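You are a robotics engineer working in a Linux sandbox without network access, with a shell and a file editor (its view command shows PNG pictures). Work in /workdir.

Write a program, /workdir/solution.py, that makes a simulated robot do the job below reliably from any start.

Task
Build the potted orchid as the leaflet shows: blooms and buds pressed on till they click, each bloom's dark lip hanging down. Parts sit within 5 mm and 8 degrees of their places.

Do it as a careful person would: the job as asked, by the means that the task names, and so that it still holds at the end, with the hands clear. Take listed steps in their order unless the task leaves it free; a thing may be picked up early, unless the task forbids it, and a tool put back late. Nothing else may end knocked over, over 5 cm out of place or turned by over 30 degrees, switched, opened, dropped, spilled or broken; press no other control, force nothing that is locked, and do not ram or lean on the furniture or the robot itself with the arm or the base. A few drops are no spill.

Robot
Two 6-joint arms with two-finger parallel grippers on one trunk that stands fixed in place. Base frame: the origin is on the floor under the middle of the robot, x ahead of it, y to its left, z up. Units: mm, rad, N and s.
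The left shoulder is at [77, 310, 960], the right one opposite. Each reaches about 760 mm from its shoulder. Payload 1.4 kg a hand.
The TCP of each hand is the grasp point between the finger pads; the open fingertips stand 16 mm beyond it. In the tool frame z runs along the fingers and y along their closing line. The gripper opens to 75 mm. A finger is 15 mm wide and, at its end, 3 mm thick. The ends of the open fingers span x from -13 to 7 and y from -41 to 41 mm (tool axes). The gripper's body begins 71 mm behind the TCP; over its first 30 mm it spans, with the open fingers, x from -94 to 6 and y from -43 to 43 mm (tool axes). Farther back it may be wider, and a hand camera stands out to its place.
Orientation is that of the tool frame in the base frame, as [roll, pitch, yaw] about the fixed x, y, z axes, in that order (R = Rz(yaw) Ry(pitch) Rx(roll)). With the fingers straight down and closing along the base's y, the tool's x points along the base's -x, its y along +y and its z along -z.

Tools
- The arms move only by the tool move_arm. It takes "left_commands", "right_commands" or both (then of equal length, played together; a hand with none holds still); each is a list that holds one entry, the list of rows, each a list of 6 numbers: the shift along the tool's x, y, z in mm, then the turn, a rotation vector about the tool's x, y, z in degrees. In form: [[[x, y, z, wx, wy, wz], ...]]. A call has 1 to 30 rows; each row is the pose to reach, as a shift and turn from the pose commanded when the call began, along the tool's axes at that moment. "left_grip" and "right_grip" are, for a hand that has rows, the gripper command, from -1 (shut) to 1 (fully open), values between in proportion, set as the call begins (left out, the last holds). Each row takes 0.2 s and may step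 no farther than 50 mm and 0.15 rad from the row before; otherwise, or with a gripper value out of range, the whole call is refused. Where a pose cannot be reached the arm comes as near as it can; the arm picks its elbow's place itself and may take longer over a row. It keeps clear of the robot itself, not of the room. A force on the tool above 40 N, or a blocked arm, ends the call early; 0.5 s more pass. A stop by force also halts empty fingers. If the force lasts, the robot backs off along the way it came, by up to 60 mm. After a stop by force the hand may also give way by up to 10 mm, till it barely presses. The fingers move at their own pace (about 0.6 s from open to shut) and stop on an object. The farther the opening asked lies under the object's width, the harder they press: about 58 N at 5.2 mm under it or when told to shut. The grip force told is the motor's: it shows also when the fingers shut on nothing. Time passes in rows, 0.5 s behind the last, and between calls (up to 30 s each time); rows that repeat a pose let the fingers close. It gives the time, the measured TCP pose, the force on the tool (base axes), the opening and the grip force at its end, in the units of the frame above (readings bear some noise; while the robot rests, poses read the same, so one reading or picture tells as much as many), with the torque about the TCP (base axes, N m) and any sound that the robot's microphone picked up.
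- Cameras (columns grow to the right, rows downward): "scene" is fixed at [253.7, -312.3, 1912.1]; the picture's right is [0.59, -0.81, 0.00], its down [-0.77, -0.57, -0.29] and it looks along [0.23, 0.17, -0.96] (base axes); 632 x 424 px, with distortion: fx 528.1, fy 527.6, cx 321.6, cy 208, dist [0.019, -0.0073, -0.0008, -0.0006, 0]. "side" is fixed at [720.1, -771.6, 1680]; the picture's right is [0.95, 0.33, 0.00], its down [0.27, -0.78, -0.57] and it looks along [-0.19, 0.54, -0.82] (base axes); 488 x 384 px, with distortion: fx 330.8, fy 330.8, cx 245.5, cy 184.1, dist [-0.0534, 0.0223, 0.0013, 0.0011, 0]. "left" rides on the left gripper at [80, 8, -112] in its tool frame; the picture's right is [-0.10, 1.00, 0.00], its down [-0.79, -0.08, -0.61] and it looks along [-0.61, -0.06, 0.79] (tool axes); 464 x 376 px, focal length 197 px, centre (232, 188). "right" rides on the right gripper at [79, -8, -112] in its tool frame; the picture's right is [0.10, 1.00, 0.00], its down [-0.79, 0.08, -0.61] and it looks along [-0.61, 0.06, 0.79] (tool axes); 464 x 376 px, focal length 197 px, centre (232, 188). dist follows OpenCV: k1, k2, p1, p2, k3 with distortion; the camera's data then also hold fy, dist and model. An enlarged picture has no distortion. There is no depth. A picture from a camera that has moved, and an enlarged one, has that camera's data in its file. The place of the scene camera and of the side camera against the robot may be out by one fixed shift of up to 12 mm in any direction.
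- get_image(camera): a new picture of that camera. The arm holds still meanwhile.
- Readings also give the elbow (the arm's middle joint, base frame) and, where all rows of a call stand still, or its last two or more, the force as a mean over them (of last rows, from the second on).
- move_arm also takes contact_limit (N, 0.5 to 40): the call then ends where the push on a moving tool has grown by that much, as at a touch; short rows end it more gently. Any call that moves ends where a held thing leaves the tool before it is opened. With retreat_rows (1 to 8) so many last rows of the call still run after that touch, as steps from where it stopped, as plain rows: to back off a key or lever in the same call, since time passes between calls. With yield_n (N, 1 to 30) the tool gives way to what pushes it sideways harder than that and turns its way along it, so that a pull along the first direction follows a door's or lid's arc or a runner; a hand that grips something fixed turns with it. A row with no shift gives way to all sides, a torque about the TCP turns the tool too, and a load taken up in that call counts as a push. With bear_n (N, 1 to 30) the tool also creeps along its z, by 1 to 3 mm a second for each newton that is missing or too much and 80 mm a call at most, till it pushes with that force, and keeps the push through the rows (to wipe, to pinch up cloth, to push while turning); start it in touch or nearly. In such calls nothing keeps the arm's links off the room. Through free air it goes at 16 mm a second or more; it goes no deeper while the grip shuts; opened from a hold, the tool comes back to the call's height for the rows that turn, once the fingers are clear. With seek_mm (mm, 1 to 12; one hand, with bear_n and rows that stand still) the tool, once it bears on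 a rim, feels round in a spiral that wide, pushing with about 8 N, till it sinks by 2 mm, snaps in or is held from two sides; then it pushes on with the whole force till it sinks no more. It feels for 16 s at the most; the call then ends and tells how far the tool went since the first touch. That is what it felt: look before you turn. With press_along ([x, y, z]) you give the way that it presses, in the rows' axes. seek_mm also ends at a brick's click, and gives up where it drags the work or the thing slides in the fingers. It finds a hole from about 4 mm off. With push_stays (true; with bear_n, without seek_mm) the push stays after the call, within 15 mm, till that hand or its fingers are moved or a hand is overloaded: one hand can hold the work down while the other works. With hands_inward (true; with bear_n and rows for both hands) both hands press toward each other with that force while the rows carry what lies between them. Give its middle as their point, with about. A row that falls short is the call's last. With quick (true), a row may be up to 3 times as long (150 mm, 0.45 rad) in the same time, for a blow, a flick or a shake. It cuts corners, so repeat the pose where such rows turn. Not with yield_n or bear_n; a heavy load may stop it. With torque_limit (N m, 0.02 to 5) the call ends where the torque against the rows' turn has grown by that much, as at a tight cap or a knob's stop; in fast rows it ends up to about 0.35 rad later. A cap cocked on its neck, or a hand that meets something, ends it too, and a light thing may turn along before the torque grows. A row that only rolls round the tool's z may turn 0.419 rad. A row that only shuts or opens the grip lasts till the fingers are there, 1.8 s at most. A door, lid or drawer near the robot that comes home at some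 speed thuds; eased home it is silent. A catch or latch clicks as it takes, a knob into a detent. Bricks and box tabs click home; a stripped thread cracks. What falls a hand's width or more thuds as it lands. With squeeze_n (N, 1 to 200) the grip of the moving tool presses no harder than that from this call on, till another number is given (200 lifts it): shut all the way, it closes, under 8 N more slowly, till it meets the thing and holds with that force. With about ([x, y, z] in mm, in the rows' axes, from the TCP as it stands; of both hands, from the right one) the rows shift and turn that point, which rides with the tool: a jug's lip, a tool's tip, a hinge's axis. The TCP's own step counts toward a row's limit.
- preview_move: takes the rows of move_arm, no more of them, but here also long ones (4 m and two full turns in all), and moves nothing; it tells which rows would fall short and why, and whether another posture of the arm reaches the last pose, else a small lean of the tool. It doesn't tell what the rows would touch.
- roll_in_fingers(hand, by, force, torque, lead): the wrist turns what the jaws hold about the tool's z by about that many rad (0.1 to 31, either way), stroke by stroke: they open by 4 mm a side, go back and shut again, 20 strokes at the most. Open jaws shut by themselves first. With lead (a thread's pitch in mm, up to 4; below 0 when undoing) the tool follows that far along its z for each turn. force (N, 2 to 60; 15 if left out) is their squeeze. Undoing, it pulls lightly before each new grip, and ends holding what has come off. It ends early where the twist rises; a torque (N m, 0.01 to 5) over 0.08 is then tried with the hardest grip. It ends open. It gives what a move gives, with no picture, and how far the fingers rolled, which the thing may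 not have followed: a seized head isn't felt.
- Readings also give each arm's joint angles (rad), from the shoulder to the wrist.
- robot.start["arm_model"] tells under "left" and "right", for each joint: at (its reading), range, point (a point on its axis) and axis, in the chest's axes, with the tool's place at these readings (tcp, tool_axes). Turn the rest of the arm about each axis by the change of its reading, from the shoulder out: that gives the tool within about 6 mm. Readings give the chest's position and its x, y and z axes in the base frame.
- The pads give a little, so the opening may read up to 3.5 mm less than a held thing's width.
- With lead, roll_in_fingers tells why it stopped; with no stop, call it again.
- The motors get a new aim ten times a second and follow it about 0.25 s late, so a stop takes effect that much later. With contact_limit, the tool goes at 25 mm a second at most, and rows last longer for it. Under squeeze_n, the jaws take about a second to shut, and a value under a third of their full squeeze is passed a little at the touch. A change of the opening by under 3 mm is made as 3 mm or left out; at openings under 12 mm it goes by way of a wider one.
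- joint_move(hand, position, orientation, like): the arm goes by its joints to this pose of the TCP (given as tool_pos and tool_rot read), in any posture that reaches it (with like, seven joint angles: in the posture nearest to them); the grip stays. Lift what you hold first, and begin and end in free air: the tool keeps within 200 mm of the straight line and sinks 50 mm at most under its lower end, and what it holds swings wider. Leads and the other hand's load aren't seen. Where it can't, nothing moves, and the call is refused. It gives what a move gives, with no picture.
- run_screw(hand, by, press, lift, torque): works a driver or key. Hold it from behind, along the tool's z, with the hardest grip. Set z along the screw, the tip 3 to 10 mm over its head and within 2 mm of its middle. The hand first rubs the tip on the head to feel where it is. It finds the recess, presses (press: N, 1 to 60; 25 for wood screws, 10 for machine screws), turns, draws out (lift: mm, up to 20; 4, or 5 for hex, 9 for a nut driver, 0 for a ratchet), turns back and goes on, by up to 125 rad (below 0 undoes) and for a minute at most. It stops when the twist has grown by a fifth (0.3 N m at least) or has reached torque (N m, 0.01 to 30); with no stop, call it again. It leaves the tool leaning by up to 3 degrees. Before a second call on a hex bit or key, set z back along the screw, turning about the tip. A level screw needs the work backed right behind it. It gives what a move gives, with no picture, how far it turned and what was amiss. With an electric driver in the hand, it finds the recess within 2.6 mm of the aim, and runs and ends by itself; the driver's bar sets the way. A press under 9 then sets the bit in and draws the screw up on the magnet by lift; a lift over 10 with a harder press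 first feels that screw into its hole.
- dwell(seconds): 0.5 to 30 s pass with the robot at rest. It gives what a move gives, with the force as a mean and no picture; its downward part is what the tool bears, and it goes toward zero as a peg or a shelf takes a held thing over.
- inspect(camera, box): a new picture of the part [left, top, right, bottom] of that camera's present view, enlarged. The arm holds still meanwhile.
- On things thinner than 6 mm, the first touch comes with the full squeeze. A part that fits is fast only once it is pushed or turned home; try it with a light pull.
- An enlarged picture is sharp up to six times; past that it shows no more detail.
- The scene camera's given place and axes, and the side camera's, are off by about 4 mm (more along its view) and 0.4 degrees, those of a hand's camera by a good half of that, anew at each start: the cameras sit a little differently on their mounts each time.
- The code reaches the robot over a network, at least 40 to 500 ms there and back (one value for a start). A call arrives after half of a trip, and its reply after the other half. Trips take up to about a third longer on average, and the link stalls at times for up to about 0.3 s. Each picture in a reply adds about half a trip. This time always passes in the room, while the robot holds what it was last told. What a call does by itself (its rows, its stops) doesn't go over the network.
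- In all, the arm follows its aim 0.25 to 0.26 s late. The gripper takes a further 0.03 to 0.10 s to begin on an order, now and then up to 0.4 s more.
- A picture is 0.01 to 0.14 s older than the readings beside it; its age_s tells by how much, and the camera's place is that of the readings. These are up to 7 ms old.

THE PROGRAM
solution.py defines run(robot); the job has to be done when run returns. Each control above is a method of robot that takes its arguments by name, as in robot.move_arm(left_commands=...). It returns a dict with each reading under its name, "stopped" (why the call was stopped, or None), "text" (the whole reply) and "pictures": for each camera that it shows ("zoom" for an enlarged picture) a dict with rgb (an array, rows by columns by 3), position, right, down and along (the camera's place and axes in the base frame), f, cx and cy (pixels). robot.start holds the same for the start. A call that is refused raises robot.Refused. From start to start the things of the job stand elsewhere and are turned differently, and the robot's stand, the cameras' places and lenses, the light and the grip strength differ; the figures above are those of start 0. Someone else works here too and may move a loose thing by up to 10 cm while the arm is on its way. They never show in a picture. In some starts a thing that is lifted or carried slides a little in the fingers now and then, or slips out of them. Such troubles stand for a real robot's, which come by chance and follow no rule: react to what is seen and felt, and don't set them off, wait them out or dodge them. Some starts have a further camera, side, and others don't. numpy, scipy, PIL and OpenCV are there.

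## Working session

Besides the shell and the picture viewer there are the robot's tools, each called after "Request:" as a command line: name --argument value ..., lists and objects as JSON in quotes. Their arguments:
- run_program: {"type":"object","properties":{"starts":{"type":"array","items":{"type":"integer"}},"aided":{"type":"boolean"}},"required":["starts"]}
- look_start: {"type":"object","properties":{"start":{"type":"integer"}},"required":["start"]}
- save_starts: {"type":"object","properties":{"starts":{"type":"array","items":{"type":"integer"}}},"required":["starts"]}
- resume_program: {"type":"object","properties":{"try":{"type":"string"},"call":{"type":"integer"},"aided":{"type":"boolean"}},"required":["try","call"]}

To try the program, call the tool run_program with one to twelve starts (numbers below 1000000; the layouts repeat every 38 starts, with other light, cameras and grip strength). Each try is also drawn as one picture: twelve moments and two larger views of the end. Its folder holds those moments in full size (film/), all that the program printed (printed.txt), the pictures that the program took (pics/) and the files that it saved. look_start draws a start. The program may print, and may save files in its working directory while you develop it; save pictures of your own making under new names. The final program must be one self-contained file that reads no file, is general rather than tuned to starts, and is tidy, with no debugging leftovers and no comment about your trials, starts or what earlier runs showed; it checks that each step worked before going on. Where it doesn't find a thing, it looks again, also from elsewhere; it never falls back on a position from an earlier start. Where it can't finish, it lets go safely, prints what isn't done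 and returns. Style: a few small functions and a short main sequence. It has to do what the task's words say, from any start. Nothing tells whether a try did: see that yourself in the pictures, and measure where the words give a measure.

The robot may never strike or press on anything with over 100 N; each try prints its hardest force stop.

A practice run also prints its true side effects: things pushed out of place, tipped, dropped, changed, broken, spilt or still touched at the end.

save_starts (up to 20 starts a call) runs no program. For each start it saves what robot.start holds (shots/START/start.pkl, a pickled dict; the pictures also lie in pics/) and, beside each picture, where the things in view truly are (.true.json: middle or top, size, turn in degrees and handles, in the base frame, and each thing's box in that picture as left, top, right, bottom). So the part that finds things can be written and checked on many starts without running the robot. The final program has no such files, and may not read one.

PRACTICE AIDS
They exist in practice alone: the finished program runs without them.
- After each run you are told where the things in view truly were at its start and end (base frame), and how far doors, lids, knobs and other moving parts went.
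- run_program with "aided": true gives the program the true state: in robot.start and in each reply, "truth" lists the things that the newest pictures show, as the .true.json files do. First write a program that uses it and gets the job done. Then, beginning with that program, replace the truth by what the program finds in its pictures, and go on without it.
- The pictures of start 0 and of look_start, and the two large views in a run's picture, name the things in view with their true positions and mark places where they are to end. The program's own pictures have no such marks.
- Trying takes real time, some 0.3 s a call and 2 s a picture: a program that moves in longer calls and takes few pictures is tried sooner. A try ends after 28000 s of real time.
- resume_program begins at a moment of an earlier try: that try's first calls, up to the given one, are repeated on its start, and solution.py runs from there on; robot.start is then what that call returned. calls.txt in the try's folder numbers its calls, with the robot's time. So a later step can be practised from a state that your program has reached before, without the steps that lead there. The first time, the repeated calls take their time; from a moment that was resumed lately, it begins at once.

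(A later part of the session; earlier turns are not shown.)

View /tmp/m.png

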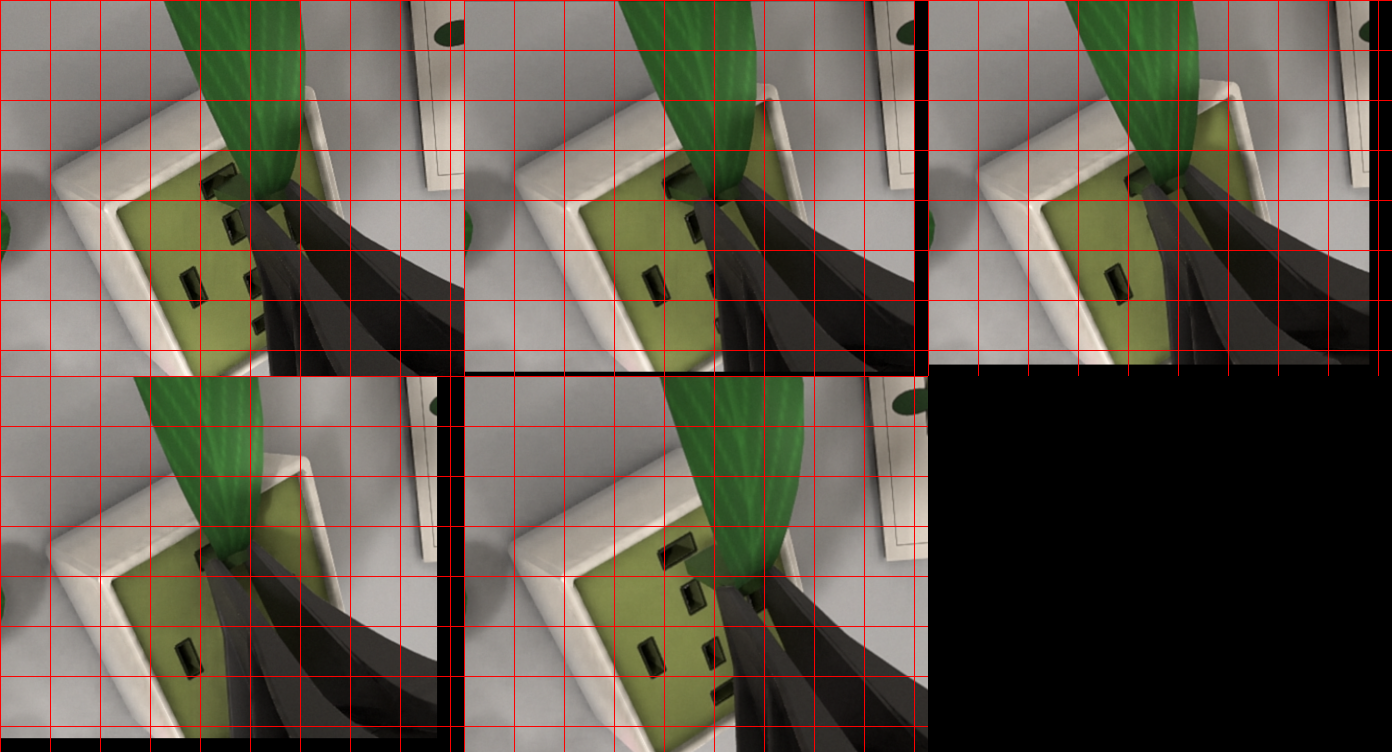

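```bash
cd /workdir && ls dev dev/src && wc -l dev/src/* && ls runs | tail -20
```

```text
dev:
004_zoom.json
004_zoom.png
006_zoom.json
006_zoom.png
009_zoom.json
009_zoom.png
012_zoom.json
012_zoom.png
016_zoom.json
016_zoom.png
an1.py
an2.py
an3.py
an4.py
an5.py
an6.py
an7.py
an8.py
an9.py
armerr.py
armerr5.pkl
bloom.pkl
build.sh
common.py
debug.py
devarm.py
e1.py
e2.py
e3.py
e4.py
e5.py
e6.py
e7.py
ed.py
f1.py
f10.py
f11.py
f12.py
f13.py
f2.py
f3.py
f4.py
f5.py
f6.py
f7.py
f8.py
f9.py
fitbloom.py
fitfinger.py
fitleaf.py
fitpot.py
fitpot2.py
fitspike.py
g1.py
g10.py
g2.py
g3.py
g4.py
g5.py
g6.py
g7.py
g8.py
g9.py
hook.py
kin0.py
layout0.pkl
layout1.pkl
layout10.pkl
layout11.pkl
layout12.pkl
layout13.pkl
layout14.pkl
layout15.pkl
layout16.pkl
layout17.pkl
layout18.pkl
layout19.pkl
layout2.pkl
layout3.pkl
layout4.pkl
layout5.pkl
layout6.pkl
layout7.pkl
layout8.pkl
layout9.pkl
lg.sh
mock.py
mont.py
off.py
pegs.py
show.py
spike_short.pkl
spike_tall.pkl
src
stats.py
t1.py
t2.py
t3.py
t4.py
t5.py
t6.py
tmp.pkl
tr.py
tr2.py
x1.py
x10.py
x11.py
x12.py
x2.py
x3.py
x4.py
x5.py
x6.py
x7.py
x8.py
x8b.py
x9.py

dev/src:
a_geom.py
b_models.py
c_vision.py
d_find.py
e_arm.py
f_space.py
g_cell.py
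h_plan.py
i_look.py
j_hand.py
k_main.py
   148 dev/src/a_geom.py
   183 dev/src/b_models.py
   295 dev/src/c_vision.py
   212 dev/src/d_find.py
   232 dev/src/e_arm.py
   142 dev/src/f_space.py
   234 dev/src/g_cell.py
   413 dev/src/h_plan.py
   164 dev/src/i_look.py
   352 dev/src/j_hand.py
    98 dev/src/k_main.py
  2473 total
034_start12
034_start13
034_start14
034_start15
034_start16
034_start17
034_start18
034_start19
034_start5
035_start9
036_start9
037_start11
037_start2
037_start5
037_start9
038_start11
038_start2
038_start5
038_start9
039_start5
```

```bash
cd /workdir && cat dev/src/i_look.py dev/src/j_hand.py
```

```text
# ---------------------------------------------------------------- looking closely

SURE, SEEN = 0.7, 0.42  # shares of a thing's outline that a picture has to bear out
STAND_OFF = 70.0
PIVOTS = (Y, -15), (Y, 15), (Y, -32), (Y, 32), (X, -20), (X, 20)  # ways in which a thing may have turned between the pads


def coarse(view, factor):
    small = copy.copy(view)
    size = (view.shape[1] // factor, view.shape[0] // factor)
    whole = np.s_[:size[1] * factor, :size[0] * factor]
    small.rgb = cv2.resize(view.rgb[whole], size, interpolation=cv2.INTER_AREA)
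    small.depth = cv2.resize(view.depth[whole], size, interpolation=cv2.INTER_NEAREST)
    small.f, small.centre, small.shape = view.f / factor, (view.centre + 0.5) / factor - 0.5, size[::-1]
    small.maps, small.blur = {}, 0.5
    return small


def refine(estimates):
    """Fit from coarse to fine."""
    sharp = [e.views for e in estimates]
    for e in estimates:
        e.views = [coarse(view, int(np.clip(round(view.scale(apply(e.T, e.model.middle)) / 1.6), 1, 6))) for view in e.views]
    fit(estimates, (10, 7, 4))
    moved = [view.camera for view in estimates[0].views]
    for e, views in zip(estimates, sharp):
        e.views = views
    return fit(estimates, (8, 5, 4, 3), moved)


def other_guesses(cell, view, thing):
    """Poses worth trying for a thing that isn't quite where it was expected."""
    T = slide(view, thing.model, thing.T, 25)
    rolled = [T @ turn(Z, roll) for roll in range(30, 360, 30) if thing.kind == "bloom"]
    if isinstance(thing.parent, Arm):
        pads = thing.parent.T @ shift(z=9)
        return [T] + rolled + [slide(view, thing.model, pads @ turn(*pivot) @ inv(pads) @ thing.T, 18) for pivot in PIVOTS]
    if thing.kind in STEMS and thing.parent:
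        outward = np.sign(STEMS[thing.kind][-1, 0])
        return [T] + [thing.T @ turn(Y, outward * yaw) @ turn(X, -tilt) for yaw, tilt in ((3.5, 0), (-3.5, 0), (1, 2), (-1, -2), (4, 3))]
    if not thing.loose:
        return [T] + rolled
    slid = apply(T, thing.model.middle)
    resting = guesses(view, [thing.kind], thing.middle, 30)[:4] if thing.kind not in STEMS else []
    return ([shift(*view.at_height(view.project(slid), thing.middle[2]) - slid) @ T]
            + [along_sight(view, kind, U, cell.things) for _, kind, U in resting])


def locate(cell, things, views):
    """Set the poses of things, bases first, from some views; tell whether they show them. The pot may be hidden by what sits in it."""
    found = refine(cell.estimates(things, views))
    if min(e.share for e in found) < SURE:
        starts = []
        for thing, first in zip(things, found):
            poses = other_guesses(cell, cell.masked(views[0], thing), thing) if first.share < SURE else []
            others = [refine(cell.estimates([thing], views, [T]))[0] for T in poses]
            starts.append(max([first] + others, key=lambda e: e.share + 0.08 * (e is first)))
        if starts != found:
            found = refine(cell.estimates(things, views, [e.T for e in starts]))
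    for thing, e in zip(things, found):
        if e.share > SEEN:
            thing.T = e.T
    return all(e.share > SEEN or thing.kind == "pot" and len(things) > 1 for thing, e in zip(things, found))


def look(cell, arms, things, point, radius):
    """Locate things near a point as the first arm has to reach them; a second camera tells how they lie to each other."""
    views = [cell.photo(arm, point, radius) for arm in arms]
    for view, doubt in zip(views, (0.2, 2)):
        view.doubt = view.doubt * doubt
    return locate(cell, things, views)


def examine(cell, arm, thing, P):
    """Locate a loose thing from aside and then from short of the tool pose P."""
    space, last = cell.space(), P @ shift(-8, 0, -STAND_OFF)
    focus = apply(P, 9 * Z) if thing.kind in STEMS else thing.middle
    qs, sights = cell.viewpoints(arm, focus, (15, 0, 110), space)
    if not len(qs):
        raise Trouble(f"the {arm.side} camera can't get near a {thing.kind}")
    if space.room(arm, last[None], arm.width)[0] > 10:
        end, sight = arm.joints(last), unit(focus - (last @ arm.mount)[:3, 3])
    else:
        k = (travel(qs, arm.joints(P)) + 1000 * (sights[:, 2] > -0.6)).argmin()
        end, sight = qs[k], sights[k]
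    cost = 0.3 * travel(qs, arm.q) + travel(qs, end) + 3000 * np.maximum(sights @ sight - 0.83, 0) + 2000 * np.maximum(sights[:, 2] + 0.6, 0)
    views = []
    for q in qs[cost.argmin()], end:
        cell.go(arm, q)
        views.insert(0, cell.photo(arm, focus, min(thing.model.radius + 18, 85)))
    if not locate(cell, [thing], views):
        cell.forget(thing)
        raise Trouble(f"a {thing.kind} isn't where it was")


def visible(eyes, points, balls):
    """The share of the points that each eye sees past the balls."""
    rays = eyes[:, None] - points
    offsets = balls[:, :3] - points[:, None]
    along = np.einsum("epk,pbk->epb", unit(rays), offsets)
    blocked = (along > 6) & (along < np.linalg.norm(rays, axis=2)[..., None]) & (np.sum(offsets ** 2, 2) - along ** 2 < (balls[:, 3] + 1) ** 2)
    return 1 - blocked.any(2).mean(1)


def watch(cell, arm, points, axis, slant, elsewhere=False):
    """Bring a camera to where it sees some points past the other hand, at about that cosine to an axis. Tell if it got there."""
    worker, focus = cell.other(arm), points.mean(0)
    near = [t for t in cell.plant if np.linalg.norm(t.middle - focus) < t.model.radius + 80]
    balls = np.concatenate([worker.balls(worker.q)[0]] + [thing_balls(t.model, t.T, 2.5) for t in near])
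    greens = np.concatenate([thing_balls(t.model, t.T, 3) for t in cell.plant if t.kind != "bloom"])
    space, options = cell.around(arm), []
    for ahead in (90, 170, 280):
        qs, sights = cell.viewpoints(arm, focus, (15, 0, ahead), space, 20)
        steep, alike, same = (np.abs(sights @ unit(v)) for v in (axis, focus - worker.eye[:3, 3], focus - arm.eye[:3, 3]))
        askew = 1 - (unit(sights - np.outer(sights @ axis, axis)) @ worker.T[:3, 1]) ** 2
        moved = 2 * same ** 8 if elsewhere else travel(qs, arm.q) / 1500
        options += zip(ahead / 250 + 3 * (steep - slant) ** 2 + alike ** 4 + askew ** 2 * bool(worker.held) + moved, qs)
    options = sorted(options, key=lambda option: option[0])[:240]
    if not options:
        return False
    cost, qs = (np.array(v) for v in zip(*options))
    eyes = (arm.kin.chain(qs)[0] @ arm.mount)[:, :3, 3]
    for weight, places, obstacles in (4, eyes, balls), (1.5, 3 * focus - 2 * eyes, greens):
        cost -= weight * np.concatenate([visible(part, points, obstacles) for part in np.array_split(places, len(eyes) // 20 + 1)])
    for q in qs[np.argsort(cost)[:12:5]]:
        with contextlib.suppress(Trouble):
            cell.go(arm, q, yields=False)
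            return True
    return False


def search(cell):
    """Fold the arms back and find anew what lies on the table. What isn't seen is taken to lie where it was."""
    unseen = None
    for which in range(len(PARKS)):
        for arm in cell.arms:
            cell.park(arm, which)
        if unseen is None:
            unseen = [t for t in cell.things if t.loose or t.kind == "pot" and not cell.seated]
            cell.things = [t for t in cell.things if t not in unseen]
        cell.survey()
        if all(len(cell.all(kind)) == n for kind, n in COUNTS.items() if not unseen or kind not in FIXTURES):
            break
    for thing in unseen:
        alike = cell.all(thing.kind)
        if len(alike) < COUNTS[thing.kind] and all(np.linalg.norm(t.middle - thing.middle) > 30 for t in alike):
            cell.things.append(thing)


def sweep(cell, kind):
    """Look over the table with the hands' cameras, from the pot outward, until loose things of a kind turn up."""
    spots = box(cell.table[0, 0] + np.array([80, 250, 420]), np.linspace(cell.table[0, 1] + 90, cell.table[1, 1] - 90, 7), [TABLE])
    for spot in spots[np.argsort(np.linalg.norm(spots - cell.pot.middle, axis=1))]:
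        arm = cell.arms[int(spot[1] < 0)]
        qs, sights = cell.viewpoints(arm, spot, (70, 0, 230), cell.space(), 30)
        if len(qs):
            cell.go(arm, qs[(sights[:, 2] + travel(qs, arm.q) / 5000).argmin()])
            find_things(cell.photo(arm, spot, 130), cell.things, cell.table)
        found = [t for t in cell.all(kind) if t.loose]
        if found:
            return found
    raise Trouble(f"no {kind} is left on the table")


# ---------------------------------------------------------------- taking things and laying them down

GRIP_FORCES = {"bloom": 20, "bud": 25, "long leaf": 35, "short leaf": 35, "tall spike": 45, "short spike": 45}


def come_in(arm, P):
    """Bring the fingers from their back-off to the tool pose P."""
    arm.approach(P @ shift(z=-20), -12 * P[:3, 2], 1.3, 10 * Z, 3)
    arm.enter(P, P[:3, 2])


def grasp(cell, arm, thing, k):
    """Shut the fingers on a thing with one of its grasps."""
    grasps = grasps_of(thing.kind)
    P = thing.T @ grasps.T[k]
    arm.grip(grasps.opening[k])
    cell.go(arm, arm.joints(P @ shift(z=-BACK_OFF)))
    come_in(arm, P)
    arm.grip(0, GRIP_FORCES[thing.kind])
    if not -7 < arm.width - grasps.width[k] < 4:
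        arm.grip(grasps.opening[k])
        arm.back_off(BACK_OFF)
        raise Trouble(f"the fingers missed a {thing.kind}")
    arm.take(thing)
    thing.local = shift(y=-apply(thing.local, apply(grasps.T[k], 9 * Z))[1]) @ thing.local


def check_hold(cell, arm):
    """See how the thing lies in the hand, or that it is gone."""
    thing = arm.held
    if not look(cell, [arm], [thing], apply(arm.T, 12 * Z), min(thing.model.radius + 18, 70)):
        arm.let_go(arm.width + 15)
        cell.forget(thing)
        raise Trouble(f"a {thing.kind} isn't in the hand")


def pick_up(cell, thing, goal, relayed=False):
    """Lift a thing with a grasp that suits a goal. Return the arm, or None if a close look shows that there is no such grasp."""
    cost, arm, k = best_grasp(cell, thing, goal, relayed=relayed)
    if cost < np.inf:
        examine(cell, arm, thing, thing.T @ grasps_of(thing.kind).T[k])
        cost, arm, k = best_grasp(cell, thing, goal, [arm], relayed)
    if cost == np.inf:
        return None
    grasp(cell, arm, thing, k)
    arm.straight(shift(*LIFT) @ arm.aim, 5.0)
    check_hold(cell, arm)
    return arm


def hand_over(cell, giver, goal):
    """Pass the held thing to the other hand, which takes it so that it can go to a goal. Return that arm."""
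    thing, taker, grasps = giver.held, cell.other(giver), grasps_of(giver.held.kind)
    T, k = find_meeting(cell, giver, goal)
    cell.go(giver, giver.joints(T))
    check_hold(cell, giver)
    cell.go(taker, taker.joints(thing.T @ grasps.T[k] @ shift(z=-BACK_OFF)))
    if not look(cell, [taker, giver], [thing], apply(thing.T @ grasps.T[k], 9 * Z), min(thing.model.radius + 18, 70)):
        raise Trouble(f"the {taker.side} camera doesn't see the {thing.kind} in the other hand")
    grasp(cell, taker, thing, k)
    giver.let_go(giver.width + 15, taker)
    giver.back_off(BACK_OFF)
    check_hold(cell, taker)
    return taker


def release(cell, arm, base=None):
    """Open as far as there is room, and draw back."""
    openings = np.maximum(arm.width + np.array([20, 16, 11]), 14)
    room = cell.space().clearance(carry(np.tile(arm.T, (3, 1, 1)), hand_balls(openings)), 2, False)
    arm.let_go(openings[room.argmax()], base)
    arm.back_off(BACK_OFF)


def lay_down(cell, arm, T):
    """Lay the held thing down at a pose, or as near above it as the hand can go."""
    cell.go(arm, arm.joints(shift(*LIFT) @ T @ inv(arm.held.local)))
    check_hold(cell, arm)
    P = T @ inv(arm.held.local)
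    balls = carry(P[None], hand_balls(arm.width + 12))[0]
    sunk = (ground(cell.things, balls[:, :3]) + balls[:, 3] - balls[:, 2]).max()
    arm.enter(shift(z=max(sunk, 0) + 0.5) @ P, -Z)
    release(cell, arm)


def move_aside(cell, thing, stopover):
    if stopover is None:
        raise Trouble(f"no hand gets hold of a {thing.kind}")
    arm = pick_up(cell, thing, stopover)
    if arm:
        lay_down(cell, arm, stopover.poses[0])


def fetch(cell, kind, goal):
    """Take a loose thing of a kind so that it can go to a goal, and return the arm."""
    for detours in range(5):
        thing, way = choose_way(cell, [t for t in cell.all(kind) if t.loose] or sweep(cell, kind), goal, DETOUR * (1 + 2 * detours))
        if way not in (DIRECT, RELAYED):
            move_aside(cell, thing, way)
        elif arm := pick_up(cell, thing, goal, way is RELAYED):
            return hand_over(cell, arm, goal) if way is RELAYED else arm
    raise Trouble(f"no grasp takes a {kind} to its place")


# ---------------------------------------------------------------- moving the pot

POT_GRIPS = [(shift(z=SOIL - 5) @ turn(Z, yaw) @ turn(Y, 180 - tilt) @ shift(-1, 0, -15), 53.5 if yaw % 180 else 65.5)
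             for yaw in range(0, 360, 90) for tilt in range(-5, 46, 10)]  # fingertips in two opposite slots, and their opening


def clear_away(cell, place, track):
    """Move aside what lies in the pot's track, or without a track, what would be out of reach beside the plant."""
    plant = finished_plant(place)
    for thing in [t for t in cell.things if t.loose]:
        last = max(i for i, seat in enumerate(SEATS) if seat.kind == thing.kind)
        future = plant[:last + 1]
        for _ in range(3):
            later = Station(thing.T, LIFT, cell.space(without=[thing], more=future))
            if len(track):
                if not in_track(thing, track):
                    break
            elif easiest(cell.arms, thing.kind, later) < np.inf:
                break
            move_aside(cell, thing, find_stopover(cell, thing, seat_station(cell, SEATS[last], future), track, future)[1])


def choose_pot_grip(cell, path):
    """The arm, grip and opening that take the pot farthest along a path, and that part of the path."""
    space, options = cell.space(without=[cell.pot]), []
    for arm in cell.arms:
        for grip, opening in POT_GRIPS:
            poses = np.r_[[shift(z=30) @ cell.pot.T, cell.pot.T], path] @ grip
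            margin = np.where(space.room(arm, poses, opening) > 8, arm.kin.inverse(poses)[1], 0)
            n = np.r_[margin > 0.08, False].argmin()
            options.append((n + margin[:n].min(initial=1), arm, grip, opening, path[:max(n - 2, 0)]))
    _, arm, grip, opening, stretch = max(options, key=lambda option: option[0])
    if not len(stretch):
        raise Trouble("no hand can move the pot")
    return arm, grip, opening, stretch


def sight_soil(cell, arms):
    if not look(cell, arms, [cell.pot], apply(cell.pot.T, SOIL * Z), 70):
        raise Trouble("the pot isn't where it was")


def drag_pot(cell, path):
    """Hook the fingertips into two slots, and slide the pot along a path as far as that grip allows."""
    pot = cell.pot
    arm, grip, opening, path = choose_pot_grip(cell, path)
    cell.park(cell.other(arm))
    arm.grip(opening)
    cell.go(arm, arm.joints(shift(z=28) @ pot.T @ grip))
    for height in 14, 9:
        sight_soil(cell, [arm])
        arm.approach(shift(z=height) @ pot.T @ grip, 10 * Z, 0.8, 15 * Z, 3)
    try:
        arm.enter(pot.T @ grip, -Z)
        arm.grip(0, 40)
        if abs(arm.width - opening + 3.5) > 2.5:
            raise Trouble("the fingertips missed the pot's slots")
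        held = inv(arm.T) @ pot.T
        arm.follow(arm.joints(shift(z=2) @ path @ inv(held)))
        for _ in range(5):
            pot.T = settle("pot", frame(Z, (arm.T @ held)[:3, 0], (arm.T @ held)[:3, 3]), [])
            sight_soil(cell, [arm])
            held, behind = inv(arm.T) @ pot.T, twist(inv(pot.T) @ path[-1]) * [1, 1, 0, 0, 0, 1]
            if np.hypot(*behind[:2]) < 3 and abs(behind[5]) < 0.025:
                break
            arm.straight(pot.T @ untwist(0.9 * behind) @ inv(pot.T) @ arm.aim, 3.0)
    finally:
        arm.straight(arm.T)
        arm.grip(opening)
        arm.straight(shift(z=35) @ arm.aim, 5.0)
    sight_soil(cell, [arm])


def place_pot(cell):
    """Bring the pot to where both hands can work on the whole plant."""
    place = choose_pot_place(cell)
    clear_away(cell, place, pot_track(cell.pot.T, place))
    for _ in range(5):
        if np.less(gap(cell.pot.T, place), (7, 3)).all():
            return
        drag_pot(cell, pot_path(cell.pot.T, place))
    raise Trouble("the pot doesn't get to its place")


# ---------------------------------------------------------------- putting parts in

def mouth(seat, base):
    """The frame at which a part first meets its seat; z is the way out."""
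    return base.T @ shift(*seat.T[:3, 3] + seat.depth * Z)


def watch_seat(cell, arm, seat, elsewhere=False):
    M = mouth(seat, cell.one(seat.base))
    heights, slant = ([4, 22], 0.6) if seat.base == "pot" else ([-6, 7], 0.15)
    return watch(cell, arm, apply(M, box([-4, 4], [-4, 4], heights)), M[:3, 2], slant, elsewhere)


def sight_seat(cell, arms, seat, thing):
    """Locate a part and what takes it; tell whether both are seen."""
    base = cell.one(seat.base)
    point = (mouth(seat, base)[:3, 3] + (thing.T[:3, 3] if seat.base == "pot" else thing.middle)) / 2
    return look(cell, arms, [base, thing], point + (12 * Z if seat.base == "pot" else 0), 75 if seat.base == "pot" else 48)


def sight_held(cell, arms, seat):
    """Locate the held part and what takes it; the other camera moves if it has to."""
    for second_try in False, True:
        if (not second_try or watch_seat(cell, arms[-1], seat, True)) and sight_seat(cell, arms, seat, arms[0].held):
            return
    raise Trouble(f"the {seat.kind} isn't seen at its seat")


def choose_variant(cell, arm, seat):
    """The way round in which the held part goes into its seat most easily, or None if it lies badly in the hand."""
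    base, space = cell.one(seat.base), cell.space()
    poses = [base.T @ shift(z=height) @ seat.variants @ inv(arm.held.local) for height in (seat.slack, seat.depth + HOVER)]
    room = np.minimum(*[space.room(arm, T, arm.width + 11, enough=8) for T in poses])
    merit = room - 2 * np.minimum(strain(arm, poses[0]), 2) - travel(arm.kin.inverse(poses[1])[0], arm.q) / 400
    return seat.variants[merit.argmax()] if room[merit.argmax()] > -3 else None


def nearest_variant(seat, thing, base):
    return min(seat.variants, key=lambda variant: gap(base.T @ variant, thing.T)[1])


def trial_pose(base, variant, misses):
    """A part's seated pose; after misses, one that is a little aside, each time another way."""
    return base.T @ shift(*turn(Z, 137 * misses)[:3, 0] * min(0.4 * misses, 1.6)) @ variant


def work_in(cell, arms, seat, variant):
    """Work the held part into its seat by short pushes, looking after each. Where it catches, try again a little aside."""
    arm, thing, base, firm = arms[0], arms[0].held, cell.one(seat.base), seat.base == "pot"
    last, stuck, pushes, misses, hover = np.inf, 0, 0, 0, 5 if firm else 2
    for _ in range(30):
        across, along, degrees = seat.offset(thing, base)
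        stuck, last, inside_by = stuck + 1 if along > last - 0.7 else 0, along, seat.depth - along
        way, goal, to_tool = base.T[:3, 2], trial_pose(base, variant, misses), inv(thing.local)
        astray = np.linalg.norm(np.cross(goal[:3, 3] - thing.T[:3, 3], way))
        if along < seat.slack and across < (5 if firm else 3) and degrees < 4.5 + stuck or inside_by > 15 and stuck > 2:
            return
        if firm and inside_by > 5.5 and across < 5:
            goal[:3, 3] = apply(thing.T, variant[2, :3] * inside_by / 2) - way * (inside_by / 2 + min(along + 3, 14))
            arm.wiggle(goal @ to_tool, -way, 1.2, min(3.0 * stuck + 2, 12))
        elif pushes < (5 if firm and inside_by > 1.5 else 3) and inside_by > -4 - hover and astray < (3 if pushes else 1.5 + 0.5 * firm) and degrees < 4 + pushes:
            step = 4.5 + (0 if firm else 1.5 * pushes) - min(inside_by, 0)
            force = min(4.0 * pushes, 12) if firm and inside_by > -0.7 else 0
            arm.wiggle(shift(*way * max(along - step, -1 - 2 * stuck)) @ goal @ to_tool, -way, 1.2 + 0.3 * pushes, force)
            pushes += 1
        else:
            misses, pushes, last = misses + (pushes > 0), 0, np.inf
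            arm.approach(shift(*way * (seat.depth + hover)) @ trial_pose(base, variant, misses) @ to_tool, 10 * way, 0.7 + 0.6 * firm, thing.local[:3, 3], 3)
        sight_held(cell, arms, seat)
    raise Trouble(f"the {seat.kind} doesn't go in")


def ease_off(cell, arms, seat, rest):
    """Let a spike that was pushed back come forward to its rest pose, and slacken the grip; else it flings the part off."""
    arm, spike = arms[0], cell.one(seat.base)
    for _ in range(5):
        bent = (inv(spike.T @ seat.T) @ rest @ seat.T)[2, 3]
        if bent < 1.5 or seat.offset(arm.held, spike)[1] > 3.1:
            break
        arm.straight(shift(*spike.T[:3, 2] * np.clip(bent / 2, 1.5, 3)) @ arm.aim, 0.6)
        sight_held(cell, arms, seat)
    arm.slacken()


def put_in(cell, arm, seat, engaged=False):
    """Take the held part to its seat, unless it is engaged there already; work it in while the other camera watches, and let go."""
    thing, base, helper = arm.held, cell.one(seat.base), cell.other(arm)
    arms, variant = [arm, helper], nearest_variant(seat, thing, base) if engaged else choose_variant(cell, arm, seat)
    if variant is None:
        raise Trouble(f"the {seat.kind} lies badly in the hand")
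    if not engaged:
        cell.go(arm, arm.joints(base.T @ shift(z=seat.depth + HOVER) @ variant @ inv(thing.local)))
    try:
        if not watch_seat(cell, helper, seat):
            raise Trouble(f"the {helper.side} camera can't watch the {seat.kind} go in")
        sight_held(cell, arms, seat)
        rest = base.T
        work_in(cell, arms, seat, variant)
        if seat.base != "pot":
            with contextlib.suppress(Trouble):
                pinch(cell, seat, thing)
            if not thing.clicked:
                ease_off(cell, arms, seat, rest)
    except Trouble:
        arm.straight(shift(*base.T[:3, 2] * max(seat.depth + HOVER - seat.offset(thing, base)[1], 0)) @ arm.aim)
        raise
    arm.relax()
    release(cell, arm, base)
    thing.local[:2, 3] = seat.T[:2, 3]
    if thing.clicked:
        thing.local = variant.copy()
    cell.seated[seat] = thing
    return arms


def check_seat(cell, arms, seat):
    """How far a part is out of its seat (along, degrees), seen from where some cameras are or else from elsewhere; None if it isn't there."""
    thing = cell.seated[seat]
    nearest = min(cell.arms, key=lambda arm: np.linalg.norm(arm.eye[:3, 3] - thing.middle))
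    for arm, elsewhere in (None, False), (nearest, False), (cell.other(nearest), False), (nearest, True):
        if (watch_seat(cell, arm, seat, elsewhere) if arm else arms) and sight_seat(cell, [arm] if arm else arms, seat, thing):
            across, along, degrees = seat.offset(thing, thing.parent)
            if across < 5 and along < seat.depth:
                return along, degrees
        thing.local = nearest_variant(seat, thing, thing.parent)
    return None


def regrip(cell, seat):
    """Take hold of a part that sits askew or short, and work it in again."""
    thing = cell.seated[seat]
    cost, arm, k = best_grasp(cell, thing, None)
    if cost == np.inf:
        raise Trouble(f"no hand gets at the {seat.kind} in its seat")
    grasp(cell, arm, thing, k)
    del cell.seated[seat]
    return put_in(cell, arm, seat, engaged=True)


def pinch(cell, seat, thing, effort=0):
    """Squeeze a bloom or bud onto its peg, harder and harder till it clicks; the other hand may still hold it. Return the arm."""
    spike, opening, free = cell.one(seat.base), pinch_opening(seat.kind), [arm for arm in cell.arms if not arm.held]
    space = cell.space() if thing.parent is spike else cell.space(balls=thing.parent.balls(thing.parent.q)[0], berth=0)
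    poses, cost = clear_pinches(cell.table, seat.kind, spike.T @ seat.T, [t for t in cell.plant if t is not thing])
    cost, arm, k = cheapest(free, lambda arm: rank_pinches(arm, seat.kind, poses, cost + effort * cell.rng.random(len(cost)), space))
    if cost == np.inf:
        raise Trouble(f"no hand gets to pinch the {seat.kind}")
    on_spike = inv(spike.T) @ poses[k]
    arm.grip(opening)
    cell.go(arm, arm.joints(poses[k] @ shift(z=-BACK_OFF)))
    sight_seat(cell, [arm], seat, thing)
    start, arm.heard = arm.aim, ""
    try:
        come_in(arm, spike.T @ on_spike)
        for force in 34, 45, 58:
            if not thing.clicked:
                arm.grip(0, force)
                thing.clicked = "snap" in arm.heard
    finally:
        arm.grip(opening)
        arm.straight(start, 7.0)
    return [arm]
```

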